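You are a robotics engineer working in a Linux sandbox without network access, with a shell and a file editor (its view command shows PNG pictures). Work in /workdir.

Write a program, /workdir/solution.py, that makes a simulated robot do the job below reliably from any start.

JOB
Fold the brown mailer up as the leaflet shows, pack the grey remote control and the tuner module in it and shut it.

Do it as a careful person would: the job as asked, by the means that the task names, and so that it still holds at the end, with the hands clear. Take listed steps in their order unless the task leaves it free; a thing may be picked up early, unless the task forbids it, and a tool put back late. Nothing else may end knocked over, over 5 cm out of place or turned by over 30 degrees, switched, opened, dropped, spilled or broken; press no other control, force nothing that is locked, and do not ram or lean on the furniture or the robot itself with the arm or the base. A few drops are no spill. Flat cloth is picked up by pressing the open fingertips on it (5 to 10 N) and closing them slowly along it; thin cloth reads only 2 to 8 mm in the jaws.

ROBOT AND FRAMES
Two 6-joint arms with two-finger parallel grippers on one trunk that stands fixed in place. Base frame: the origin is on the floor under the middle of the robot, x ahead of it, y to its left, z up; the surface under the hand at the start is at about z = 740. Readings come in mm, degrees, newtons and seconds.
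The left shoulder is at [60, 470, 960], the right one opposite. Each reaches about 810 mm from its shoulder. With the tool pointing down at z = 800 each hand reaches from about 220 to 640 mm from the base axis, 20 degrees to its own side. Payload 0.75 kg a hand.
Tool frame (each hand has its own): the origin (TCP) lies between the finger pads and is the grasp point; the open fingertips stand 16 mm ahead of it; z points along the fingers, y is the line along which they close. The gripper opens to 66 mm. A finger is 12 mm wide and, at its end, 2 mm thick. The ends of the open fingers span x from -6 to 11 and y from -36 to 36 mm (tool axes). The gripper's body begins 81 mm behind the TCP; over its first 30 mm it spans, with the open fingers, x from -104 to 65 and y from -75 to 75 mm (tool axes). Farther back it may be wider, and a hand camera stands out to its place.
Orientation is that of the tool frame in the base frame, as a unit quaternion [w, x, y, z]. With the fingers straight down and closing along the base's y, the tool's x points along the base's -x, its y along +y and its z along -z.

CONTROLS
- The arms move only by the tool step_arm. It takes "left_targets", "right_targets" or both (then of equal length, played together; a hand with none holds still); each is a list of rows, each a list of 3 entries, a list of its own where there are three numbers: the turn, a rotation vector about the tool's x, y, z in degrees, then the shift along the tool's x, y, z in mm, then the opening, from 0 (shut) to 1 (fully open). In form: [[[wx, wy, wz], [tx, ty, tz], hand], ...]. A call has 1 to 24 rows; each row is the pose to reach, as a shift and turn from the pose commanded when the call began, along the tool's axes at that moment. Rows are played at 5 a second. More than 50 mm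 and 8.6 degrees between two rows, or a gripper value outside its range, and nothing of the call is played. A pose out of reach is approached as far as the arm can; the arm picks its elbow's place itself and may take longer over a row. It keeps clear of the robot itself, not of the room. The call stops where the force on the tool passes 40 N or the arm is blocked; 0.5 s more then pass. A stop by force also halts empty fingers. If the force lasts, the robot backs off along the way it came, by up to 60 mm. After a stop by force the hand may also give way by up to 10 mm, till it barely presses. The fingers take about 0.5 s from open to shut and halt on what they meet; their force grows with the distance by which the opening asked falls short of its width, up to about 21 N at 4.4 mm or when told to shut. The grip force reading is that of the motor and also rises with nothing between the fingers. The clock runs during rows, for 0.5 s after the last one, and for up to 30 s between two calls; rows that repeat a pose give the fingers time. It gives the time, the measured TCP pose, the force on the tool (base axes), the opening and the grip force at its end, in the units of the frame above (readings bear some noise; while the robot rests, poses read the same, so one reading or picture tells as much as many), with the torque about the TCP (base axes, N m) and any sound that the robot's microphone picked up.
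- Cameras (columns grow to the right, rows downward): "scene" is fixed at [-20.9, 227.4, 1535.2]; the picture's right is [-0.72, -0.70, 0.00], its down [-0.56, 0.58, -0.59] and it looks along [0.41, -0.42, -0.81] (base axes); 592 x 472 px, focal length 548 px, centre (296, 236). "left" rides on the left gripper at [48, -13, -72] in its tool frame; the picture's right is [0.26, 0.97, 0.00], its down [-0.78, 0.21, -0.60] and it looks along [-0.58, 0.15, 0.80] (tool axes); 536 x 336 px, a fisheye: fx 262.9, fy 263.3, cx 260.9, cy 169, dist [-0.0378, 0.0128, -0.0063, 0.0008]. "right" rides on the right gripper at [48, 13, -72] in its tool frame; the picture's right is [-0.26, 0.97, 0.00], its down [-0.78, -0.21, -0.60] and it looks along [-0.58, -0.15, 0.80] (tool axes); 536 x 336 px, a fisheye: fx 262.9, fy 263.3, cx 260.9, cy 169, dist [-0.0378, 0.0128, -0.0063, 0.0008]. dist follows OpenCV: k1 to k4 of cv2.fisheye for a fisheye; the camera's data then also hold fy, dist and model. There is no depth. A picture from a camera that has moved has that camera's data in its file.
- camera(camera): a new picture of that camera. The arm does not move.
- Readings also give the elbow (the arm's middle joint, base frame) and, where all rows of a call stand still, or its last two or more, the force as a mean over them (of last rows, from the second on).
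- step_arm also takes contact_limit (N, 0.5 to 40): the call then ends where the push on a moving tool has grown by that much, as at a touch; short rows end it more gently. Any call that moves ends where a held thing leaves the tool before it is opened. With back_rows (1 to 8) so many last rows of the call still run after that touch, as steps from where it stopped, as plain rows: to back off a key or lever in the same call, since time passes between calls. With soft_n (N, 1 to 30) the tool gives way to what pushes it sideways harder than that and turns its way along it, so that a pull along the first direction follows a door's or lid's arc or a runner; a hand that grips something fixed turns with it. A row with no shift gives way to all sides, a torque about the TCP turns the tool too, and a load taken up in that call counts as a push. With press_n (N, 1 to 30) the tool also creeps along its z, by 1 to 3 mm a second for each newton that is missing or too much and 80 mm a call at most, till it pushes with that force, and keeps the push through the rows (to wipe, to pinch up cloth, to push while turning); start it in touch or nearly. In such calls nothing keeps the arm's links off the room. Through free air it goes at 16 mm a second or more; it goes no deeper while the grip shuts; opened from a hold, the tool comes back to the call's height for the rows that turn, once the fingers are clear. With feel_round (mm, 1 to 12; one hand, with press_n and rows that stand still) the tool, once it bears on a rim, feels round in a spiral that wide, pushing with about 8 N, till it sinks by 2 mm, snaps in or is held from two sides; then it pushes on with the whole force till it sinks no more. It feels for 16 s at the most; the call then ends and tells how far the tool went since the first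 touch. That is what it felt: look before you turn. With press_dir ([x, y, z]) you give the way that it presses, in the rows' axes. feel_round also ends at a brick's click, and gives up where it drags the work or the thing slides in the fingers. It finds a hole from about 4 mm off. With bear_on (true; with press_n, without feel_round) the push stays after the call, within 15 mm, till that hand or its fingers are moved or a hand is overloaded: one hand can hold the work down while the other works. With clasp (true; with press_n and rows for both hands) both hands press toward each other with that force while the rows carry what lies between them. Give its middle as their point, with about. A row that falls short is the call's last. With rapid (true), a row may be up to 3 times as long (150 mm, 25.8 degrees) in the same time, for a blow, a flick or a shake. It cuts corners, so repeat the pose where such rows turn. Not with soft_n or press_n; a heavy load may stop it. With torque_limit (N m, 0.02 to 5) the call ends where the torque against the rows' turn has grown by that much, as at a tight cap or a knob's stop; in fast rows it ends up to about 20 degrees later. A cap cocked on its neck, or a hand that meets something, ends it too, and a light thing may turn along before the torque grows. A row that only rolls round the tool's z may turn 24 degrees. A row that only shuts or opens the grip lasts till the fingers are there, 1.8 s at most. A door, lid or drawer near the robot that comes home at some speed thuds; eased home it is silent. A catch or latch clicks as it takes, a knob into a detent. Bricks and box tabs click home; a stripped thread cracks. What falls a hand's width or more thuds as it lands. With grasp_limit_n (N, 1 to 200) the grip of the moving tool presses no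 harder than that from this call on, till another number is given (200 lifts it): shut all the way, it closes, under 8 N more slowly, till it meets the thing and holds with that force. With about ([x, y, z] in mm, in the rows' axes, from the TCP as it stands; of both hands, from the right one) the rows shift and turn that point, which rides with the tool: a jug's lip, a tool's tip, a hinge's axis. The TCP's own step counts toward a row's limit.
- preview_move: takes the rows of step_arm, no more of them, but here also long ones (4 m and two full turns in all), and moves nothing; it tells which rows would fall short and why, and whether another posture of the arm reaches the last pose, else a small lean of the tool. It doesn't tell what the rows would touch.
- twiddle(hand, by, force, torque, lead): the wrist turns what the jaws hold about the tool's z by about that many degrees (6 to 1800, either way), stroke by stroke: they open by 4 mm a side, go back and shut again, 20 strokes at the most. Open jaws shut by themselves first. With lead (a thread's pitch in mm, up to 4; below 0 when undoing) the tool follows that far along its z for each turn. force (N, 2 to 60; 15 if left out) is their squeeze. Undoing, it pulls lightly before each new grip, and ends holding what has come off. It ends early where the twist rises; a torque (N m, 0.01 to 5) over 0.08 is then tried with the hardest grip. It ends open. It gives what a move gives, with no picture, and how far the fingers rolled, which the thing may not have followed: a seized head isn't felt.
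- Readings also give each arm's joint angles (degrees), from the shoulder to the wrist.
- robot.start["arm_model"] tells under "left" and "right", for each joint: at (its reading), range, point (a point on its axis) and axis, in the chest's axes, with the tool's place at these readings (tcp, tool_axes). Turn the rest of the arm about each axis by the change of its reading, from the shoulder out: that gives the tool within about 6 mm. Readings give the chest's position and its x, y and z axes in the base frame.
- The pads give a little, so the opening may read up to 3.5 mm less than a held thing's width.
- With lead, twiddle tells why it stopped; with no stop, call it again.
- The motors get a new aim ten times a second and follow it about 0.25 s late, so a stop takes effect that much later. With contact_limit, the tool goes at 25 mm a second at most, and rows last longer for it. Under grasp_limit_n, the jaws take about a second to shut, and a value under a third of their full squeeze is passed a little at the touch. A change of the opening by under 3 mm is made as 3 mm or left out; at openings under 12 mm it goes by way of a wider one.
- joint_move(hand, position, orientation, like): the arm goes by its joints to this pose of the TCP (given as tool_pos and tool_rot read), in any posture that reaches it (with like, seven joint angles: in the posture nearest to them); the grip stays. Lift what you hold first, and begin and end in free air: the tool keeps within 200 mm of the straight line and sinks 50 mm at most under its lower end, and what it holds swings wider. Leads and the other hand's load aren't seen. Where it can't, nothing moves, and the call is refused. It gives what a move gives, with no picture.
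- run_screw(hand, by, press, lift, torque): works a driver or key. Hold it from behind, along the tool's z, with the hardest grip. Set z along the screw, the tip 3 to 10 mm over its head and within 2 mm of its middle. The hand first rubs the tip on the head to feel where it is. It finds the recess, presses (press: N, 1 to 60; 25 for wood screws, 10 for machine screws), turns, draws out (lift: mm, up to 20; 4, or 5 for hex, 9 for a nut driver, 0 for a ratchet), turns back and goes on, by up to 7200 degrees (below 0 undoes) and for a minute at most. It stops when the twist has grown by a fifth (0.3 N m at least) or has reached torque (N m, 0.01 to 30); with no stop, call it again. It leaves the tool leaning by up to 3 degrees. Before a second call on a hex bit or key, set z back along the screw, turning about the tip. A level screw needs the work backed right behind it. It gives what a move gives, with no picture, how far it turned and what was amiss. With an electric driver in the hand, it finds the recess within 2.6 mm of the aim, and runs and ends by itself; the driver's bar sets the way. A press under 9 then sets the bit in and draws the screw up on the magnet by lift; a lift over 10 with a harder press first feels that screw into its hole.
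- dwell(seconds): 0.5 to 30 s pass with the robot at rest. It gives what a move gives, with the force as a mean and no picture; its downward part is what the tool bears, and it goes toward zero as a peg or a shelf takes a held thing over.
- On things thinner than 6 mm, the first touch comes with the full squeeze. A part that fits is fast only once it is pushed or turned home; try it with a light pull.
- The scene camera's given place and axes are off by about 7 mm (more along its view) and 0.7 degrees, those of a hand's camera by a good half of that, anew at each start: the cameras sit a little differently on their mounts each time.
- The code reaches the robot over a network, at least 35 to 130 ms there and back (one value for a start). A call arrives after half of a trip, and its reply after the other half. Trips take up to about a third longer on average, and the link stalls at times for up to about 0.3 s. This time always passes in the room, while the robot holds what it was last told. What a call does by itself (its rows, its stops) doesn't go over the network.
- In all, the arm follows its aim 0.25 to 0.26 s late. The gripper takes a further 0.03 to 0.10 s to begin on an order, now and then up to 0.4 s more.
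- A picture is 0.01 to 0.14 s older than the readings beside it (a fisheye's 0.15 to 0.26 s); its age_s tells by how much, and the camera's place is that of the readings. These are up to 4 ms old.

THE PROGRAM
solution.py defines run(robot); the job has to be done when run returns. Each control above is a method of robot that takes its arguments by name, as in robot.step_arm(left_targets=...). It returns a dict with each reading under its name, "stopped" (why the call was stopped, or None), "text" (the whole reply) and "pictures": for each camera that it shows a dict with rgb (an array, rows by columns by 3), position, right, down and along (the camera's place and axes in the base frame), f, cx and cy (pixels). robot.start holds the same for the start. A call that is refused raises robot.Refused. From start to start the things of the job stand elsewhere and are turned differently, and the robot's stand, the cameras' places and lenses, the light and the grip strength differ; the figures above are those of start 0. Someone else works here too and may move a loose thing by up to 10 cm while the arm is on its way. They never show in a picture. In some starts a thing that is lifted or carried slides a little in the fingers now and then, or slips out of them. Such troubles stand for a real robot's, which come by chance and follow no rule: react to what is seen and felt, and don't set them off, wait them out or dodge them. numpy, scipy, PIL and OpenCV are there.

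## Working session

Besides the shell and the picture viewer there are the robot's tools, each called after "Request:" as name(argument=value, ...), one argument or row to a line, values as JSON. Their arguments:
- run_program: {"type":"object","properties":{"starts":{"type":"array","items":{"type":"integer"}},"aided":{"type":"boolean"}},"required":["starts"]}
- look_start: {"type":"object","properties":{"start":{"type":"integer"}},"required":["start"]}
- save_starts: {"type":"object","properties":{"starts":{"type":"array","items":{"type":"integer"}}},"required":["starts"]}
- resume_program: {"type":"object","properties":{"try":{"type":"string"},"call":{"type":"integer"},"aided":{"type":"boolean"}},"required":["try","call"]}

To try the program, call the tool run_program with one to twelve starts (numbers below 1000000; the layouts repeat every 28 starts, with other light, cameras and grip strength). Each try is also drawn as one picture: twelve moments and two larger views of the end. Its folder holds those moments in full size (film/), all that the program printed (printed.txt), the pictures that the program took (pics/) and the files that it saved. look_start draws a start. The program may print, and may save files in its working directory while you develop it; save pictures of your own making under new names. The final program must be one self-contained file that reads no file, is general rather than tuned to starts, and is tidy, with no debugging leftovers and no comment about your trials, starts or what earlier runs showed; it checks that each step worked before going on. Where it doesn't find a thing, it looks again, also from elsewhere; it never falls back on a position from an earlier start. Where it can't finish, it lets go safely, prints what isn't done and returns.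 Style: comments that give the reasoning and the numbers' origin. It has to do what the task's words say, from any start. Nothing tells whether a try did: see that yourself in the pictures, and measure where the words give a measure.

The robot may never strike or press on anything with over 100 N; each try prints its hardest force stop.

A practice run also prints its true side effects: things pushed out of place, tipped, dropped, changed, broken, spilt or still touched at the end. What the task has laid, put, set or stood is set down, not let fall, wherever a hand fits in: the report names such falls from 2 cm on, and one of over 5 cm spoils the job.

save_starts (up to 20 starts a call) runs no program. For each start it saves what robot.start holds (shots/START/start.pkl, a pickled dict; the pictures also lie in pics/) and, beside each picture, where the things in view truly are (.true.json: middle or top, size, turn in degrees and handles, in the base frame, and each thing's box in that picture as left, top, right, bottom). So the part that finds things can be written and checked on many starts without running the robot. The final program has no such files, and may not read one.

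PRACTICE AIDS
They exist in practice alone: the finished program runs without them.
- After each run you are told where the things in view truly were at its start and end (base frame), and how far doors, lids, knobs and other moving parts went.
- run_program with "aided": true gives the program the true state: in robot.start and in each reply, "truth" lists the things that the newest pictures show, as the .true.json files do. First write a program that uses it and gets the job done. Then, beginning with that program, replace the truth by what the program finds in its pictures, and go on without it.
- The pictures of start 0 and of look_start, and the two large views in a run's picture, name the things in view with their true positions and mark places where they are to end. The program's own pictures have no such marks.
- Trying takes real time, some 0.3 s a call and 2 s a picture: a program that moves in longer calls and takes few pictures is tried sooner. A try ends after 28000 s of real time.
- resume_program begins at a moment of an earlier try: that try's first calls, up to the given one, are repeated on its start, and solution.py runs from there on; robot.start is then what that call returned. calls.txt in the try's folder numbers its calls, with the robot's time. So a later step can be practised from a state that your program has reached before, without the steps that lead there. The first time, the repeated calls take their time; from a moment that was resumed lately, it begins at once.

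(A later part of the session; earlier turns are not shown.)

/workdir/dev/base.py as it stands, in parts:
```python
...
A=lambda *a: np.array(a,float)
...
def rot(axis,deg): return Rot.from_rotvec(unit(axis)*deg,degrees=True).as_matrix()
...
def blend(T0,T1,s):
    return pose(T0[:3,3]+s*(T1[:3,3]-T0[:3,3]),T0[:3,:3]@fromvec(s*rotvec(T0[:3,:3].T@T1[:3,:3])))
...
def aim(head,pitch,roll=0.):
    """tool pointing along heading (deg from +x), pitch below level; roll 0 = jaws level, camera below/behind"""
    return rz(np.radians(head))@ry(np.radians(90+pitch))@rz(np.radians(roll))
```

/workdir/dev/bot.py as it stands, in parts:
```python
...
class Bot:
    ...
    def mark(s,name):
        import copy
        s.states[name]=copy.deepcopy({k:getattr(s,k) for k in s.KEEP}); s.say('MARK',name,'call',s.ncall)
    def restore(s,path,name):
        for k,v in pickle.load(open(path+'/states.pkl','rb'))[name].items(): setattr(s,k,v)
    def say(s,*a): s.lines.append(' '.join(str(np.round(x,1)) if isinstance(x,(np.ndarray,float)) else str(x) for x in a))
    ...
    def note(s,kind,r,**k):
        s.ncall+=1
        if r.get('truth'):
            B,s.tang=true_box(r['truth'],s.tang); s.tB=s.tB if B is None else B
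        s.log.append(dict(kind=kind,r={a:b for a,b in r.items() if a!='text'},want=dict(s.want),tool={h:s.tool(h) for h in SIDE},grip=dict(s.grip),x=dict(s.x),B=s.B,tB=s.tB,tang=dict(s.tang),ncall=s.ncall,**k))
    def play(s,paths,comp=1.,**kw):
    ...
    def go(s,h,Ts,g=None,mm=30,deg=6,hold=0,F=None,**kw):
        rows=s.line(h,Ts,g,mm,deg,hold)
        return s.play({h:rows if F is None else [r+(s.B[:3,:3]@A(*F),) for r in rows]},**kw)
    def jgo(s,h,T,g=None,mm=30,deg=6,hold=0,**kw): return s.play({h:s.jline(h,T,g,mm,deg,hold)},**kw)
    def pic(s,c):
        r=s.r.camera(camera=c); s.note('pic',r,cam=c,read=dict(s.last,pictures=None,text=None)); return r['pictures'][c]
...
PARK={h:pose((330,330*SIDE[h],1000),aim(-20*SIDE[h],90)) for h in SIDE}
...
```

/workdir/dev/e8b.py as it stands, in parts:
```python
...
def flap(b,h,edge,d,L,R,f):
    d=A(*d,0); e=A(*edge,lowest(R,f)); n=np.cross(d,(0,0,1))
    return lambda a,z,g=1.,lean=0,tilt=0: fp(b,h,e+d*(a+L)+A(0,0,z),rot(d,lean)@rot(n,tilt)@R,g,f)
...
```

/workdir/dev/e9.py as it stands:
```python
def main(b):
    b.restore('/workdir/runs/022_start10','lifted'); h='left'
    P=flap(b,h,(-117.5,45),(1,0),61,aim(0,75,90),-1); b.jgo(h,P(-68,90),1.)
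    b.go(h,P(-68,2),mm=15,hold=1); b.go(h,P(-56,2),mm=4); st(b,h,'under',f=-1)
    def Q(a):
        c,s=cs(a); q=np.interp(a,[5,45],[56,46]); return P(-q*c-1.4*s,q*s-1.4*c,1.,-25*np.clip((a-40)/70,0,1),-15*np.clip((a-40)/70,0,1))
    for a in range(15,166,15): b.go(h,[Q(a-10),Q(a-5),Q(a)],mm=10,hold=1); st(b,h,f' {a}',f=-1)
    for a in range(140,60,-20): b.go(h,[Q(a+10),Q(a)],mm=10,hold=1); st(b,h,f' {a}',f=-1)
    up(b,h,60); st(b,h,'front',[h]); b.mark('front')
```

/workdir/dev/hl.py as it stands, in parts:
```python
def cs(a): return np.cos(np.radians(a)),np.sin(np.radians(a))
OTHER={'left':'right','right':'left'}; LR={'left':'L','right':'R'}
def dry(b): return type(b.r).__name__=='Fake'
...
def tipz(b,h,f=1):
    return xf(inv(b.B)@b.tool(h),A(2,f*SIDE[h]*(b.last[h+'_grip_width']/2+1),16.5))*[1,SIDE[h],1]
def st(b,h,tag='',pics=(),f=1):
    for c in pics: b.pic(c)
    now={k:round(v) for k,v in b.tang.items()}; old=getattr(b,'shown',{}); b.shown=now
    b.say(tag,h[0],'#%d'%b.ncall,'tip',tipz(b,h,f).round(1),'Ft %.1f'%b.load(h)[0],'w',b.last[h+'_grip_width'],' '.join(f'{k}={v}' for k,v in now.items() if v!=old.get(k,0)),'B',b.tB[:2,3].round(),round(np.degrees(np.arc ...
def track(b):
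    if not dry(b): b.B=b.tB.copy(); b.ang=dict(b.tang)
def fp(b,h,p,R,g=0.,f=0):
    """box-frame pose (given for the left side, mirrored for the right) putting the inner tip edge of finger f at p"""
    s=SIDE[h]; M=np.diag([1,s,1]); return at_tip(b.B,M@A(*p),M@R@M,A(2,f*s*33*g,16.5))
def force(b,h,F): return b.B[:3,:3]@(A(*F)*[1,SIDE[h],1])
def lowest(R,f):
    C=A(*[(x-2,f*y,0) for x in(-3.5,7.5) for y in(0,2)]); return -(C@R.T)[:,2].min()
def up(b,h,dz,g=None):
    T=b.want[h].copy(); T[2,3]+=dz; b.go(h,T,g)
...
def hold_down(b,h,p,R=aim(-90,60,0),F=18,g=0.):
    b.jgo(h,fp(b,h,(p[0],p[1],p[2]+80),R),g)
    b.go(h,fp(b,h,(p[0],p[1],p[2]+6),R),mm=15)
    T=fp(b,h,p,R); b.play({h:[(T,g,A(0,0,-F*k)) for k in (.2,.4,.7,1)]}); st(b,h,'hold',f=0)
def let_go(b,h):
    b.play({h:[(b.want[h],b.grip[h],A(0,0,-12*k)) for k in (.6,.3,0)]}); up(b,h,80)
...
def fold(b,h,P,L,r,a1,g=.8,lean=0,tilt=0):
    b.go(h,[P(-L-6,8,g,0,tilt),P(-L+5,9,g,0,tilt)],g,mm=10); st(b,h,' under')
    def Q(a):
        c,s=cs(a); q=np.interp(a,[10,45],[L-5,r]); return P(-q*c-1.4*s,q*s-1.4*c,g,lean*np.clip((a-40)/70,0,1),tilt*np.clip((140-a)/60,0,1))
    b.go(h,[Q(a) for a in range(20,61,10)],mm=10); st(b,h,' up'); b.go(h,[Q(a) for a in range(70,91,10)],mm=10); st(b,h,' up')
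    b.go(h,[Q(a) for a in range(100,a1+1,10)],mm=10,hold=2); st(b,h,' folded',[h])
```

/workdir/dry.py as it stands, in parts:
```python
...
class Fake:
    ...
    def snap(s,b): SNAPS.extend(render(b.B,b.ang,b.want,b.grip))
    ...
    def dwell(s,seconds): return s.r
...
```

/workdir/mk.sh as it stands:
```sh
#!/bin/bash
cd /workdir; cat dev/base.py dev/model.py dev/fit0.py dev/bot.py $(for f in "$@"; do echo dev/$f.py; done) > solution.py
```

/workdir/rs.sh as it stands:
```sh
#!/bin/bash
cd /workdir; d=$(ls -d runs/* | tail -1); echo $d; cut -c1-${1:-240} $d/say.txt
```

Request:
resume_program(
  try="022_start10",
  call=71,
  aided=true,
)

```text
start 10: the program crashed; ended at 144 s after 2 calls; force stops 0; side effects: mailer is still touched; picture: runs/024_start10/film.png
truly, at the start (base frame, mm): brown mailer middle [372.0, -4.0, 741.0], turned -90.0 degrees; grey remote control middle [371.0, -353.0, 749.0], turned 87.0 degrees; brown mailer inside top [376.0, -3.0, 743.0], turned -90.0 degrees; tuner module middle [395.0, 300.0, 748.0], turned 51.0 degrees; brown mailer right front ear middle [287.0, -119.0, 741.0], turned to -0.0 degrees (shut 90.0, open 0.0); brown mailer right outer wall middle [372.0, -128.0, 741.0], turned to -0.0 degrees (shut 90.0, open 0.0); brown mailer right wall top middle [373.0, -161.0, 741.0], turned to 0.0 degrees (shut 90.0, open 0.0); brown mailer right inner wall middle [373.0, -195.0, 741.0], turned to 0.0 degrees (shut 90.0, open 0.0); brown mailer left front ear middle [285.0, 111.0, 741.0], turned to -0.0 degrees (shut 90.0, open 0.0); brown mailer front wall middle [285.0, -4.0, 741.0], turned to 0.0 degrees (shut 90.0, open 0.0); brown mailer left outer wall middle [371.0, 120.0, 741.0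], turned to -0.0 degrees (shut 90.0, open 0.0); brown mailer right back ear middle [458.0, -118.0, 741.0], turned to 0.0 degrees (shut 90.0, open 0.0); brown mailer left wall top middle [370.0, 154.0, 741.0], turned to 0.0 degrees (shut 90.0, open 0.0); brown mailer left inner wall middle [370.0, 188.0, 741.0], turned to 0.0 degrees (shut 90.0, open 0.0); brown mailer back wall middle [459.0, -3.0, 741.0], turned to -0.0 degrees (shut 90.0, open 0.0); brown mailer left back ear middle [456.0, 112.0, 741.0], turned to 0.0 degrees (shut 90.0, open 0.0)
truly, at the end (base frame, mm): brown mailer middle [375.0, -1.0, 741.0], turned -89.0 degrees; grey remote control middle [371.0, -353.0, 749.0], turned 87.0 degrees; brown mailer inside top [379.0, -1.0, 743.0], turned -89.0 degrees; tuner module middle [395.0, 300.0, 748.0], turned 51.0 degrees; brown mailer front wall middle [289.0, -2.0, 751.0], turned to 17.5 degrees (shut 90.0, open 0.0); brown mailer left front ear middle [295.0, 105.0, 769.0], turned to 49.8 degrees (shut 90.0, open 0.0); brown mailer right back ear middle [462.0, -115.0, 742.0], turned to 0.3 degrees (shut 90.0, open 0.0); brown mailer right outer wall middle [376.0, -125.0, 742.0], turned to 0.3 degrees (shut 90.0, open 0.0); brown mailer back wall middle [462.0, 0.0, 741.0], turned to 0.0 degrees (shut 90.0, open 0.0); brown mailer right wall top middle [376.0, -159.0, 742.0], turned to -0.0 degrees (shut 90.0, open 0.0); brown mailer right front ear middle [292.0, -116.0, 750.0], turned to 0.2 degrees (shut 90.0, open 0.0); brown mailer right inner wall middle [377.0, -192.0, 742.0], turned to -0.0 degrees (shut 90.0, open 0.0); brown mailer left outer wall middle [373.0, 123.0, 742.0], turned to 0.0 degrees (shut 90.0, open 0.0); brown mailer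 right lid wing middle [549.0, -103.0, 742.0], turned to 0.2 degrees (shut 90.0, open 0.0); brown mailer lid middle [547.0, 1.0, 742.0], turned to 0.0 degrees (shut 90.0, open 0.0); brown mailer left wall top middle [373.0, 157.0, 742.0], turned to 0.0 degrees (shut 90.0, open 0.0)
truly, parts that move: brown mailer right front ear turns from 90 (shut) to 0 (open) degrees: -0 at the start, -0 to 0.2 on the way, 0.2 at the end; brown mailer right outer wall turns from 90 (shut) to 0 (open) degrees: -0 at the start, -0 to 0.3 on the way, 0.3 at the end; brown mailer right wall top turns from 90 (shut) to 0 (open) degrees: 0 at the start, 0 to 0 on the way, -0 at the end; brown mailer right inner wall turns from 90 (shut) to 0 (open) degrees: 0 at the start, 0 to 0 on the way, -0 at the end; brown mailer left front ear turns from 90 (shut) to 0 (open) degrees: -0 at the start, -0 to 49.8 on the way, 49.8 at the end; brown mailer front wall turns from 90 (shut) to 0 (open) degrees: 0 at the start, 0 to 17.5 on the way, 17.5 at the end; brown mailer left outer wall turns from 90 (shut) to 0 (open) degrees: -0 at the start, -0 to -0 on the way, 0 at the end; brown mailer right back ear turns from 90 (shut) to 0 (open) degrees: 0 at the start, 0 to 0.3 on the way, 0.3 at the end
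Traceback (most recent call last):
  File "solution.py", line 324, in run
    try: main(b)
         ~~~~^^^
  File "solution.py", line 416, in main
    b.go(h,P(-68,2),mm=15,hold=1); b.go(h,P(-56,2),mm=4); st(b,h,'under',f=-1)
    ~~~~^^^^^^^^^^^^^^^^^^^^^^^^^
  File "solution.py", line 260, in go
    return s.play({h:rows if F is None else [r+(s.B[:3,:3]@A(*F),) for r in rows]},**kw)
           ~~~~~~^^^^^^^^^^^^^^^^^^^^^^^^^^^^^^^^^^^^^^^^^^^^^^^^^^^^^^^^^^^^^^^^^^^^^^^
  File "solution.py", line 234, in play
    if 'out of reach' in k: raise RuntimeError(k[:5]+r[k])
                            ^^^^^^^^^^^^^^^^^^^^^^^^^^^^^^
RuntimeError: left row 5 (row 5: the arm would meet the robot's body; short by 5.0 mm and 0.0 degrees)
```

```bash
cd /workdir; ./rs.sh 200
```

```text
runs/024_start10
```

```bash
cd /workdir; sed -i "s/aim(0,75,90),-1); b.jgo(h,P(-68,90),1.)/aim(0,81,90),-1); b.jgo(h,P(-68,90),1.)/; s/,-15\*np.clip((a-40)/,-9*np.clip((a-40)/" dev/e9.py; ./mk.sh hl e8b e9; python3 dry.py 10 22 lifted
```

```text
dry ok 19 calls
```

Request:
resume_program(
  try="022_start10",
  call=71,
  aided=true,
)

```text
start 10: the program ran to its end; ended at 168 s after 20 calls; force stops 0; side effects: mailer is still touched; picture: runs/025_start10/film.png
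truly, at the start (base frame, mm): brown mailer middle [372.0, -4.0, 741.0], turned -90.0 degrees; grey remote control middle [371.0, -353.0, 749.0], turned 87.0 degrees; brown mailer inside top [376.0, -3.0, 743.0], turned -90.0 degrees; tuner module middle [395.0, 300.0, 748.0], turned 51.0 degrees; brown mailer right front ear middle [287.0, -119.0, 741.0], turned to -0.0 degrees (shut 90.0, open 0.0); brown mailer right outer wall middle [372.0, -128.0, 741.0], turned to -0.0 degrees (shut 90.0, open 0.0); brown mailer right wall top middle [373.0, -161.0, 741.0], turned to 0.0 degrees (shut 90.0, open 0.0); brown mailer right inner wall middle [373.0, -195.0, 741.0], turned to 0.0 degrees (shut 90.0, open 0.0); brown mailer left front ear middle [285.0, 111.0, 741.0], turned to -0.0 degrees (shut 90.0, open 0.0); brown mailer front wall middle [285.0, -4.0, 741.0], turned to 0.0 degrees (shut 90.0, open 0.0); brown mailer left outer wall middle [371.0, 120.0, 741.0], turned to -0.0 degrees (shut 90.0, open 0.0); brown mailer right back ear middle [458.0, -118.0, 741.0], turned to 0.0 degrees (shut 90.0, open 0.0); brown mailer left wall top middle [370.0, 154.0, 741.0], turned to 0.0 degrees (shut 90.0, open 0.0); brown mailer left inner wall middle [370.0, 188.0, 741.0], turned to 0.0 degrees (shut 90.0, open 0.0); brown mailer back wall middle [459.0, -3.0, 741.0], turned to -0.0 degrees (shut 90.0, open 0.0); brown mailer left back ear middle [456.0, 112.0, 741.0], turned to 0.0 degrees (shut 90.0, open 0.0)
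truly, at the end (base frame, mm): brown mailer middle [377.0, 0.0, 741.0], turned -91.0 degrees; grey remote control middle [371.0, -353.0, 749.0], turned 87.0 degrees; brown mailer inside top [381.0, 0.0, 743.0], turned -91.0 degrees; tuner module middle [395.0, 300.0, 748.0], turned 51.0 degrees; brown mailer right back ear middle [462.0, -116.0, 742.0], turned to 0.3 degrees (shut 90.0, open 0.0); brown mailer right outer wall middle [376.0, -124.0, 742.0], turned to 0.1 degrees (shut 90.0, open 0.0); brown mailer back wall middle [465.0, -1.0, 742.0], turned to 0.0 degrees (shut 90.0, open 0.0); brown mailer right wall top middle [375.0, -158.0, 742.0], turned to -0.0 degrees (shut 90.0, open 0.0); brown mailer left front ear middle [320.0, 107.0, 776.0], turned to 49.5 degrees (shut 90.0, open 0.0); brown mailer front wall middle [303.0, 1.0, 766.0], turned to 53.1 degrees (shut 90.0, open 0.0); brown mailer right front ear middle [302.0, -114.0, 765.0], turned to 0.2 degrees (shut 90.0, open 0.0); brown mailer right inner wall middle [375.0, -191.0, 742.0], turned to -0.0 degrees (shut 90.0, open 0.0); brown mailer right lid wing middle [549.0, -106.0, 742.0], turned to 0.2 degrees (shut 90.0, open 0.0); brown mailer left outer wall middle [379.0, 124.0, 742.0], turned to -0.0 degrees (shut 90.0, open 0.0); brown mailer lid middle [550.0, -2.0, 742.0], turned to 0.0 degrees (shut 90.0, open 0.0); brown mailer left wall top middle [379.0, 158.0, 742.0], turned to 0.0 degrees (shut 90.0, open 0.0)
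truly, parts that move: brown mailer right front ear turns from 90 (shut) to 0 (open) degrees: -0 at the start, -0 to 0.2 on the way, 0.2 at the end; brown mailer right outer wall turns from 90 (shut) to 0 (open) degrees: -0 at the start, -0 to 0.3 on the way, 0.1 at the end; brown mailer right wall top turns from 90 (shut) to 0 (open) degrees: 0 at the start, 0 to 0 on the way, -0 at the end; brown mailer right inner wall turns from 90 (shut) to 0 (open) degrees: 0 at the start, 0 to 0 on the way, -0 at the end; brown mailer left front ear turns from 90 (shut) to 0 (open) degrees: -0 at the start, -0 to 49.8 on the way, 49.5 at the end; brown mailer front wall turns from 90 (shut) to 0 (open) degrees: 0 at the start, 0 to 93.3 on the way, 53.1 at the end; brown mailer left outer wall turns from 90 (shut) to 0 (open) degrees: -0 at the start, -0 to 0.1 on the way, -0 at the end; brown mailer right back ear turns from 90 (shut) to 0 (open) degrees: 0 at the start, 0 to 0.3 on the way, 0.3 at the end
```

```bash
cd /workdir; ./rs.sh 200
```

```text
runs/025_start10
under l #74 tip [-115.1   45.5    0.8] Ft 0.4 w 66.1 fearL=50 front=17 B [375.  -1.] 1
 15 l #75 tip [-113.6   45.8    7.4] Ft 0.5 w 66.1 front=23 B [375.  -1.] 1
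 30 l #76 tip [-108.9   46.3   17.1] Ft 1.0 w 66.1 front=32 B [375.   0.] 0
 45 l #77 tip [-103.6   45.2   23.4] Ft 1.9 w 66.1 front=39 B [376.   0.] 0
 60 l #78 tip [-95.5  44.7  31.3] Ft 2.0 w 66.1 front=49 B [377.   0.] -1
 75 l #79 tip [-84.3  42.3  38.2] Ft 2.3 w 66.1 front=63 B [377.   0.] -1
 90 l #80 tip [-72.1  40.5  41.7] Ft 2.3 w 66.1 front=75 B [377.   0.] -1
 105 l #81 tip [-59.3  40.   43.9] Ft 2.2 w 66.1 front=90 B [377.   0.] -1
 120 l #82 tip [-57.   38.   39.9] Ft 3.1 w 66.1 front=93 B [377.   0.] -1
 135 l #83 tip [-56.5  33.7  33.4] Ft 4.2 w 66.1  B [377.   0.] -1
 150 l #84 tip [-57.1  29.   24.4] Ft 5.5 w 66.1  B [377.   0.] -1
 165 l #85 tip [-57.7  25.5  14.3] Ft 6.4 w 66.1  B [378.   0.] -1
 140 l #86 tip [-57.8  32.6  21.6] Ft 4.9 w 66.1  B [377.   0.] -1
 120 l #87 tip [-57.6  38.   31.3] Ft 3.1 w 66.1 front=92 B [377.   0.] -1
 100 l #88 tip [-60.7  44.2  39.8] Ft 1.3 w 66.1 front=87 B [377.   0.] -1
 80 l #89 tip [-72.6  46.2  38.9] Ft 0.4 w 66.1 front=74 B [377.   0.] -1
front l #91 tip [ -3.3  44.5 104.1] Ft 0.6 w 66.1 front=53 B [377.   0.] -1
MARK front call 91
```

```bash
cd /workdir; cat > dev/e9.py <<'E'
def main(b):
    b.restore('/workdir/runs/025_start10','front'); h='left'
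    P=flap(b,h,(-117.5,45),(1,0),61,aim(0,85,90),-1); b.go(h,[P(-50,100),P(-50,30)],1.)
    def Q(a):
        c,s=cs(a); q=46; return P(-q*c-1.4*s,q*s-1.4*c,1.)
    def cycle(top,wait,tag):
        b.go(h,[Q(a) for a in range(40,top+1,10)],mm=10); st(b,h,tag,f=-1)
        if wait: b.last=b.r.dwell(seconds=wait); b.note('dwell',b.last); st(b,h,' waited',f=-1)
        b.go(h,[Q(a) for a in range(top,39,-10)]+[P(-50,30)],mm=10); st(b,h,' rest',[h],f=-1)
    cycle(100,0,'plain'); cycle(100,0,'plain'); cycle(100,30,'wait'); cycle(100,30,'wait')
    b.last=b.r.dwell(seconds=30); st(b,h,' later',[h],f=-1)
E
./mk.sh hl e8b e9; python3 dry.py 10 25 front
```

```text
dry ok 9 calls
```

Request:
resume_program(
  try="025_start10",
  call=91,
  aided=true,
)

```text
start 10: the program ran to its end; ended at 281 s after 17 calls; force stops 0; side effects: mailer is still touched; picture: runs/026_start10/film.png
truly, at the start (base frame, mm): brown mailer middle [372.0, -4.0, 741.0], turned -90.0 degrees; grey remote control middle [371.0, -353.0, 749.0], turned 87.0 degrees; brown mailer inside top [376.0, -3.0, 743.0], turned -90.0 degrees; tuner module middle [395.0, 300.0, 748.0], turned 51.0 degrees; brown mailer right front ear middle [287.0, -119.0, 741.0], turned to -0.0 degrees (shut 90.0, open 0.0); brown mailer right outer wall middle [372.0, -128.0, 741.0], turned to -0.0 degrees (shut 90.0, open 0.0); brown mailer right wall top middle [373.0, -161.0, 741.0], turned to 0.0 degrees (shut 90.0, open 0.0); brown mailer right inner wall middle [373.0, -195.0, 741.0], turned to 0.0 degrees (shut 90.0, open 0.0); brown mailer left front ear middle [285.0, 111.0, 741.0], turned to -0.0 degrees (shut 90.0, open 0.0); brown mailer front wall middle [285.0, -4.0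, 741.0], turned to 0.0 degrees (shut 90.0, open 0.0); brown mailer left outer wall middle [371.0, 120.0, 741.0], turned to -0.0 degrees (shut 90.0, open 0.0); brown mailer right back ear middle [458.0, -118.0, 741.0], turned to 0.0 degrees (shut 90.0, open 0.0); brown mailer left wall top middle [370.0, 154.0, 741.0], turned to 0.0 degrees (shut 90.0, open 0.0); brown mailer left inner wall middle [370.0, 188.0, 741.0], turned to 0.0 degrees (shut 90.0, open 0.0); brown mailer back wall middle [459.0, -3.0, 741.0], turned to -0.0 degrees (shut 90.0, open 0.0); brown mailer left back ear middle [456.0, 112.0, 741.0], turned to 0.0 degrees (shut 90.0, open 0.0)
truly, at the end (base frame, mm): brown mailer middle [378.0, 0.0, 741.0], turned -91.0 degrees; grey remote control middle [371.0, -353.0, 749.0], turned 87.0 degrees; brown mailer inside top [382.0, 0.0, 743.0], turned -91.0 degrees; tuner module middle [395.0, 300.0, 748.0], turned 51.0 degrees; brown mailer front wall middle [303.0, 1.0, 766.0], turned to 53.1 degrees (shut 90.0, open 0.0); brown mailer left front ear middle [320.0, 107.0, 776.0], turned to 49.4 degrees (shut 90.0, open 0.0); brown mailer right back ear middle [462.0, -116.0, 742.0], turned to 0.3 degrees (shut 90.0, open 0.0); brown mailer right outer wall middle [376.0, -124.0, 742.0], turned to 0.1 degrees (shut 90.0, open 0.0); brown mailer back wall middle [465.0, -1.0, 741.0], turned to 0.0 degrees (shut 90.0, open 0.0); brown mailer right wall top middle [376.0, -158.0, 742.0], turned to -0.0 degrees (shut 90.0, open 0.0); brown mailer right front ear middle [302.0, -114.0, 765.0], turned to 0.2 degrees (shut 90.0, open 0.0); brown mailer left outer wall middle [379.0, 124.0, 742.0], turned to -0.0 degrees (shut 90.0, open 0.0); brown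 mailer right inner wall middle [376.0, -191.0, 742.0], turned to -0.0 degrees (shut 90.0, open 0.0); brown mailer right lid wing middle [550.0, -106.0, 742.0], turned to 0.2 degrees (shut 90.0, open 0.0); brown mailer left wall top middle [379.0, 158.0, 742.0], turned to 0.0 degrees (shut 90.0, open 0.0); brown mailer lid middle [550.0, -2.0, 742.0], turned to -0.0 degrees (shut 90.0, open 0.0)
truly, parts that move: brown mailer right front ear turns from 90 (shut) to 0 (open) degrees: -0 at the start, -0 to 0.2 on the way, 0.2 at the end; brown mailer right outer wall turns from 90 (shut) to 0 (open) degrees: -0 at the start, -0 to 0.3 on the way, 0.1 at the end; brown mailer right wall top turns from 90 (shut) to 0 (open) degrees: 0 at the start, 0 to 0 on the way, -0 at the end; brown mailer right inner wall turns from 90 (shut) to 0 (open) degrees: 0 at the start, 0 to 0 on the way, -0 at the end; brown mailer left front ear turns from 90 (shut) to 0 (open) degrees: -0 at the start, -0 to 49.8 on the way, 49.4 at the end; brown mailer front wall turns from 90 (shut) to 0 (open) degrees: 0 at the start, 0 to 93.3 on the way, 53.1 at the end; brown mailer left outer wall turns from 90 (shut) to 0 (open) degrees: -0 at the start, -0 to 0.1 on the way, -0 at the end; brown mailer right back ear turns from 90 (shut) to 0 (open) degrees: 0 at the start, 0 to 0.3 on the way, 0.3 at the end
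```

```bash
cd /workdir; ./rs.sh 200
```

```text
runs/026_start10
plain l #93 tip [-60.4  42.   44.8] Ft 1.3 w 66.1 fearL=50 front=88 B [377.   0.] -1
 rest l #95 tip [-108.5   46.5   25.6] Ft 0.3 w 66.1 front=53 B [377.   0.] -1
plain l #96 tip [-60.6  40.6  44.1] Ft 1.5 w 66.1 front=87 B [377.   0.] -1
 rest l #98 tip [-108.    45.5   25.7] Ft 0.0 w 66.1 front=53 B [377.   0.] -1
wait l #99 tip [-61.   42.4  43.6] Ft 1.5 w 66.1 front=87 B [377.   0.] -1
 waited l #100 tip [-60.1  41.8  42.8] Ft 1.3 w 66.1 front=88 B [377.   0.] -1
 rest l #102 tip [-109.1   46.1   26.2] Ft 0.3 w 66.1 front=53 B [377.   0.] -1
wait l #103 tip [-60.7  42.4  43.8] Ft 1.2 w 66.1 front=87 B [377.   0.] -1
 waited l #104 tip [-59.4  41.9  42.9] Ft 1.1 w 66.1 front=88 B [378.   0.] -1
 rest l #106 tip [-107.9   46.    24.4] Ft 0.0 w 66.1 front=53 B [378.   0.] -1
 later l #107 tip [-108.5   45.8   28.2] Ft 0.0 w 66.1 fearL=49 B [378.   0.] -1
```

```bash
cd /workdir; cat > dev/e7.py <<'E'
def fine(b,h,tag,R,f=-1,F=4,steps=(6,10,13,16,19),edge=(-117.5,40),d=(1,0),L=61,k=.7,rate=1):
    track(b)
    d=A(*d,0); e=A(*edge,lowest(R,f)); P=lambda a,z,g=1.: fp(b,h,e+d*(a+L)+A(0,0,z),R,g,f); ff=force(b,h,d*F*k)
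    b.jgo(h,P(-L-6,30),1.); b.go(h,P(-L-6,5),mm=15); b.go(h,[P(-L-6,-1.5),P(-L-2,-1.5)],mm=2)
    b.play({h:[(P(-L,-1.5),0.,ff*k) for k in(.3,.6,1)]},grasp_limit_n=F); st(b,h,tag,f=f); out=[]; a0=0
    for a1 in steps:
        b.play({h:[(P(-L*cs(a)[0],L*cs(a)[1]),0.,ff) for a in np.linspace(a0,a1,int((a1-a0)/rate)+1)[1:]]}); a0=a1
        out.append(f"{b.tang.get('front',0):.1f}/{tipz(b,h,f)[2]:.1f}/{b.last[h+'_grasp_force']}/{b.last[h+'_grip_width']}")
        if not dry(b) and (b.last[h+'_grasp_force']<1 or b.tang['front']>13): break
    b.say('   ',*out)
    T=P(-L-12,L*cs(a1)[1]+5); b.play({h:[(b.want[h],1.),(blend(b.want[h],T,.5),1.),(T,1.)]},grasp_limit_n=200); b.pic(h); b.say('   rest',b.tang.get('front'))
def main(b):
    b.restore('/workdir/runs/008_start10','cal')
    hold_down(b,'left',(20,55,4),aim(-90,60,180),F=12); h='right'
    for F,rate,p in((8,1,82),(4,1,82),(8,2,82),(2,1,82),(4,1,90),(4,1,97),(6,1,86),(8,1,82)): fine(b,h,f'F{F} r{rate} p{p}',aim(0,p,90),F=F,rate=rate)
E
./mk.sh hl e7; python3 dry.py 10 8 cal
```

```text
dry ok 83 calls
```

Request:
resume_program(
  try="008_start10",
  call=42,
  aided=true,
)

```text
start 10: the program ran to its end; ended at 201 s after 85 calls; force stops 0; side effects: mailer is still touched; picture: runs/027_start10/film.png
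truly, at the start (base frame, mm): brown mailer middle [372.0, -4.0, 741.0], turned -90.0 degrees; grey remote control middle [371.0, -353.0, 749.0], turned 87.0 degrees; brown mailer inside top [376.0, -3.0, 743.0], turned -90.0 degrees; tuner module middle [395.0, 300.0, 748.0], turned 51.0 degrees; brown mailer right front ear middle [287.0, -119.0, 741.0], turned to -0.0 degrees (shut 90.0, open 0.0); brown mailer right outer wall middle [372.0, -128.0, 741.0], turned to -0.0 degrees (shut 90.0, open 0.0); brown mailer right wall top middle [373.0, -161.0, 741.0], turned to 0.0 degrees (shut 90.0, open 0.0); brown mailer right inner wall middle [373.0, -195.0, 741.0], turned to 0.0 degrees (shut 90.0, open 0.0); brown mailer left front ear middle [285.0, 111.0, 741.0], turned to -0.0 degrees (shut 90.0, open 0.0); brown mailer front wall middle [285.0, -4.0, 741.0], turned to 0.0 degrees (shut 90.0, open 0.0); brown mailer left outer wall middle [371.0, 120.0, 741.0], turned to -0.0 degrees (shut 90.0, open 0.0); brown mailer right back ear middle [458.0, -118.0, 741.0], turned to 0.0 degrees (shut 90.0, open 0.0); brown mailer left wall top middle [370.0, 154.0, 741.0], turned to 0.0 degrees (shut 90.0, open 0.0); brown mailer left inner wall middle [370.0, 188.0, 741.0], turned to 0.0 degrees (shut 90.0, open 0.0); brown mailer back wall middle [459.0, -3.0, 741.0], turned to -0.0 degrees (shut 90.0, open 0.0); brown mailer left back ear middle [456.0, 112.0, 741.0], turned to 0.0 degrees (shut 90.0, open 0.0)
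truly, at the end (base frame, mm): brown mailer middle [376.0, -3.0, 741.0], turned -88.0 degrees; grey remote control middle [371.0, -353.0, 749.0], turned 87.0 degrees; brown mailer inside top [380.0, -3.0, 743.0], turned -88.0 degrees; tuner module middle [395.0, 300.0, 748.0], turned 51.0 degrees; brown mailer front wall middle [290.0, -6.0, 742.0], turned to 0.0 degrees (shut 90.0, open 0.0); brown mailer left outer wall middle [372.0, 121.0, 742.0], turned to 0.0 degrees (shut 90.0, open 0.0); brown mailer left back ear middle [458.0, 115.0, 742.0], turned to 0.0 degrees (shut 90.0, open 0.0); brown mailer right front ear middle [295.0, -121.0, 742.0], turned to 0.0 degrees (shut 90.0, open 0.0); brown mailer back wall middle [463.0, 0.0, 741.0], turned to 0.0 degrees (shut 90.0, open 0.0); brown mailer left wall top middle [371.0, 155.0, 742.0], turned to -0.0 degrees (shut 90.0, open 0.0); brown mailer left front ear middle [287.0, 109.0, 742.0], turned to 0.0 degrees (shut 90.0, open 0.0); brown mailer left inner wall middle [369.0, 188.0, 742.0], turned to -0.0 degrees (shut 90.0, open 0.0); brown mailer right outer wall middle [381.0, -127.0, 742.0], turned to 0.0 degrees (shut 90.0, open 0.0); brown mailer left lid wing middle [546.0, 107.0, 742.0], turned to 0.0 degrees (shut 90.0, open 0.0); brown mailer right wall top middle [382.0, -161.0, 742.0], turned to -0.0 degrees (shut 90.0, open 0.0); brown mailer lid middle [549.0, 3.0, 742.0], turned to -0.0 degrees (shut 90.0, open 0.0)
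truly, parts that move: brown mailer right front ear turns from 90 (shut) to 0 (open) degrees: -0 at the start, -0 to -0 on the way, 0 at the end; brown mailer right outer wall turns from 90 (shut) to 0 (open) degrees: -0 at the start, -0 to 0.1 on the way, 0 at the end; brown mailer right wall top turns from 90 (shut) to 0 (open) degrees: 0 at the start, 0 to 0 on the way, -0 at the end; brown mailer right inner wall turns from 90 (shut) to 0 (open) degrees: 0 at the start, 0 to 0 on the way, -0 at the end; brown mailer left front ear turns from 90 (shut) to 0 (open) degrees: -0 at the start, -0 to -0 on the way, 0 at the end; brown mailer front wall turns from 90 (shut) to 0 (open) degrees: 0 at the start, 0 to 13.6 on the way, 0 at the end; brown mailer left outer wall turns from 90 (shut) to 0 (open) degrees: -0 at the start, -0 to -0 on the way, 0 at the end; brown mailer right back ear turns from 90 (shut) to 0 (open) degrees: 0 at the start, 0 to 0 on the way, 0 at the end
```

```bash
cd /workdir; ./rs.sh 200
```

```text
runs/027_start10
hold l #45 tip [19.4 54.7  4.5] Ft 0.2 w 0.0  B [372.  -4.] 0
F8 r1 p82 r #49 tip [-113.7   40.8    0.3] Ft -6.1 w 57.4  B [376.  -3.] 2
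    1.1/1.5/7.1/57.4 4.4/5.0/6.4/57.1 7.7/8.6/6.7/56.3 10.8/11.6/6.7/55.4 13.6/14.4/6.6/54.6
   rest 0.0
F4 r1 p82 r #60 tip [-119.2   39.8    0.5] Ft -3.6 w 61.9  B [376.  -3.] 2
    1.5/1.7/4.3/61.6 4.8/5.2/3.4/61.3 7.2/8.1/3.5/61.3 9.0/10.2/3.5/61.3 0.0/20.8/0.3/44.8
   rest 0.0
F8 r2 p82 r #71 tip [-119.1   39.     0.5] Ft -6.6 w 60.2  B [376.  -3.] 2
    0.5/0.7/6.9/59.9 4.0/4.4/6.8/59.9 7.5/7.9/7.4/59.9 10.2/11.1/6.7/59.6 13.0/13.8/7.7/59.1
   rest 0.0
F2 r1 p82 r #82 tip [-119.6   40.2    0.4] Ft -2.0 w 59.4  B [376.  -3.] 2
    1.1/1.3/3.9/59.6 5.3/5.9/2.8/59.4 0.4/10.8/0.0/55.2
   rest 0.4
F4 r1 p90 r #91 tip [-113.8   38.9    3. ] Ft -2.9 w 58.2  B [376.  -3.] 2
    0.0/5.7/0.1/32.2
   rest 0.0
F4 r1 p97 r #98 tip [-88.   40.2   6.3] Ft -1.4 w 31.1  B [376.  -3.] 2
    0.0/4.0/10.4/0.0 0.0/4.6/10.7/0.0 0.0/7.0/10.0/0.0 0.0/8.5/10.3/0.0 0.0/11.6/10.3/0.0
   rest 0.0
F6 r1 p86 r #109 tip [-119.4   38.8    0.5] Ft -5.0 w 61.0  B [376.  -3.] 2
    0.9/1.2/4.6/60.5 5.0/5.4/4.3/60.2 6.7/7.4/5.1/60.2 9.1/9.7/5.6/60.8 12.2/12.8/4.9/60.5
   rest 0.0
F8 r1 p82 r #120 tip [-119.2   39.5    0.2] Ft -6.5 w 60.8  B [376.  -3.] 2
    0.5/0.5/6.9/59.9 3.9/4.4/7.1/60.2 7.0/7.7/7.2/60.2 10.0/10.9/6.6/59.9 11.4/12.3/7.4/60.2
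   rest 0.0
```

```bash
cd /workdir; cat > dev/f1.py <<'E'
def flap(b,h,edge,d,L,R,f):
    d=A(*d,0); e=A(*edge,lowest(R,f)); n=np.cross(d,(0,0,1))
    return lambda a,z,g=1.,lean=0,tilt=0: fp(b,h,e+d*(a+L)+A(0,0,z),rot(d,lean)@rot(n,tilt)@R,g,f)
def scoop(b,h,edge,d,L,R,f,F,stages):
    P=flap(b,h,edge,d,L,R,f); d=A(*d,0); o=OTHER[h]
    ff=lambda a: force(b,h,(d*cs(a)[0]-A(0,0,cs(a)[1]))*F*.75)
    b.jgo(h,P(-L-7,80),1.); b.go(h,P(-L-7,5),mm=15); b.go(h,[P(-L-7,-1.5),P(-L-2,-1.5)],mm=2)
    brace=lambda k:(b.want[o],b.grip[o],A(0,0,-12)-ff(0)*k*max(0,1-4/F))
    b.play({h:[(P(-L,-1.5),0.,ff(0)*k) for k in(.3,.6,1)],o:[brace(k) for k in(.3,.6,1)]},grasp_limit_n=F); st(b,h,'shut',f=f)
    for aa in stages:
        b.play({h:[(P(-L*cs(a)[0],L*cs(a)[1]),0.,ff(a)) for a in aa]}); st(b,h,f" {aa[-1]} {b.last[h+'_grasp_force']}",f=f)
    top=aa[-1]; c,s=cs(top); b.play({h:[(P(-L*c-a,L*s+z),1.,ff(top)*k) for a,z,k in((0,1,.5),(5,3,0))],o:[brace(.5),brace(0)]},grasp_limit_n=200)
    b.go(h,P(-L-7,L*s+3),mm=15); st(b,h,' off',[h],f=f)
    return P
def front_wall(b,h):
    scoop(b,h,(-117.5,-45),(1,0),61,aim(0,84,90),-1,9,[range(1,15),range(15,29)]); track(b)
    P=flap(b,h,(-117.5,-25),(1,0),61,aim(0,84,90),-1)
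    b.go(h,P(-68,-.5),mm=10,hold=1); b.go(h,P(-57,-.5),mm=4); st(b,h,' under',f=-1)
    def Q(a):
        c,s=cs(a); q=np.interp(a,[0,50],[58,50]); k=np.clip((a-30)/70,0,1); m=np.interp(a,[0,30,90,160],[1,1.6,2.5,4])
        return P(-q*c-1.4*s,max(q*s-1.4*c,0),np.interp(a,[60,120],[1,.5]),-20*k,-6*k),np.interp(a,[60,120],[1,.5]),force(b,h,A(m*(s if a>90 else 1),0,m*min(c,0)))
    for aa in(range(3,31,3),range(35,91,5),range(100,166,5)):
        b.ang['front']=aa[0]; b.play({h:[Q(a) for a in aa]}); st(b,h,f' {aa[-1]}',f=-1)
    b.ang['front']=85; b.play({h:[Q(a)[:2] for a in range(155,79,-10)]}); up(b,h,70); st(b,h,'front',[h])
def front_ear(b,h):
    track(b); R=aim(-90,90,180); x=-56.4-35*cs(b.ang['front'])[0]
    E=lambda a,z=40:fp(b,h,(x+40*cs(a)[1]-9*cs(a)[0],90+40*cs(a)[0]+9*cs(a)[1],z),R)
    b.jgo(h,E(-18,110),0.); b.go(h,E(-18),mm=15,hold=1); b.ang['fear'+LR[h]]=85
    b.go(h,[E(a) for a in range(-10,91,10)],mm=10); st(b,h,' ear',f=0)
    b.go(h,[E(a) for a in range(100,166,5)],mm=10,hold=1); st(b,h,' ear',f=0)
    b.go(h,[E(a) for a in range(150,59,-15)]+[E(60,110)],mm=15); st(b,h,'fear',[h],f=0)
def back_ear(b,h):
    track(b); P=scoop(b,h,(82,143),(0,-1),53,aim(-90,80,-90),1,4,[range(1,22),range(23,55,2)])
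    fold(b,h,P,53,42,160,tilt=15); b.ang['bear'+LR[h]]=85
    b.go(h,[P(10,45,.8),P(-10,70,.8),P(-10,110,.8)]); st(b,h,'bear',[h])
def back_wall(b):
    h='left'; u,v=30,20
    def G(a,lean):
        c,s=cs(a); return fp(b,h,(56.4+u*c-v*s,90,1.4+u*s+v*c),aim(0,90-lean,180))
    track(b); T=G(0,-10); T[2,3]+=70; b.jgo(h,T,.4); a0=0
    for k in range(4):
        l0=max(-12,a0-54) if k<3 else a0-50; l1=min(42,l0+96-a0); a1=a0+l1-l0
        b.go(h,G(a0,l0),.3,mm=15,hold=1); b.go(h,G(a0,l0),0.,hold=2); st(b,h,'pinch',f=0)
        b.ang['back']=a0+10
        b.go(h,[G(a0+l-l0-6*(l-l0)/(l1-l0),l) for l in np.linspace(l0,l1,10)[1:]],hold=1); st(b,h,f'swing {a1:.0f}',[h],f=0)
        if a1>90: break
        a0=b.ang['back']=.58*(a1-6-12); b.go(h,b.want[h],.3,hold=2); st(b,h,f' open {a0:.0f}',[h],f=0)
    b.ang['back']=88; snap(b)
    b.play({h:[(b.want[h],0.,A(0,0,-10*k)) for k in (.3,.6,1)]}); let_go(b,'right'); st(b,h,'press',[h,'right','scene'],f=0)
HR=aim(-90,60,180)
def walls(b):
    hold_down(b,'left',(35,55,4),HR,F=12); track(b); h='right'
    front_wall(b,h); b.mark('front'); front_ear(b,h); back_ear(b,h); b.jgo(h,PARK[h]); b.mark('rears')
    let_go(b,'left'); b.jgo('left',fp(b,'left',(82,160,120),aim(-90,80,-90))); track(b); hold_down(b,'right',(30,35,4),aim(-90,70,180),F=12); back_ear(b,'left')
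    let_go(b,'right'); track(b); hold_down(b,'right',(-12,35,4),aim(-90,75,180),F=12); b.mark('ears'); back_wall(b); b.mark('back')
E
cat > dev/m.py <<'E'
def main(b):
    b.restore('/workdir/runs/008_start10','cal'); walls(b)
E
./mk.sh hl f1 m; python3 dry.py 10 8 cal
```

```text
46 ['scoop:379', 'front_wall:388'] 6 l/r:14@5 
47 ['scoop:379', 'front_wall:388'] 7 l/r:8@6 
51 ['scoop:384', 'front_wall:388'] 2 l/r:9@0 
58 ['front_wall:395', 'walls:425'] 14 rroot/front:6@8 l/r:5@13 
59 ['front_wall:396', 'walls:425'] 8 l/r:13@0 
81 ['fold:372', 'back_ear:406'] 9  margin 11
104 ['fold:372', 'back_ear:406'] 9 l/r:1@6 
106 ['back_ear:407', 'walls:426'] 6 l/r:2@0 
115 ['back_wall:415', 'walls:427'] 6  margin 10
116 ['back_wall:415', 'walls:427'] 3  margin 10
117 ['back_wall:417', 'walls:427'] 17 lbody/front:-1@16 lbody/fearL:0@16 
119 ['back_wall:419', 'walls:427'] 3 lbody/front:-1@0 lbody/fearL:0@0 
121 ['back_wall:415', 'walls:427'] 11 lbody/front:4@0 lbody/fearL:5@0 
123 ['back_wall:417', 'walls:427'] 17 lbody/front:6@16 
125 ['back_wall:419', 'walls:427'] 3 lbody/front:6@0 
dry ok 82 calls
```

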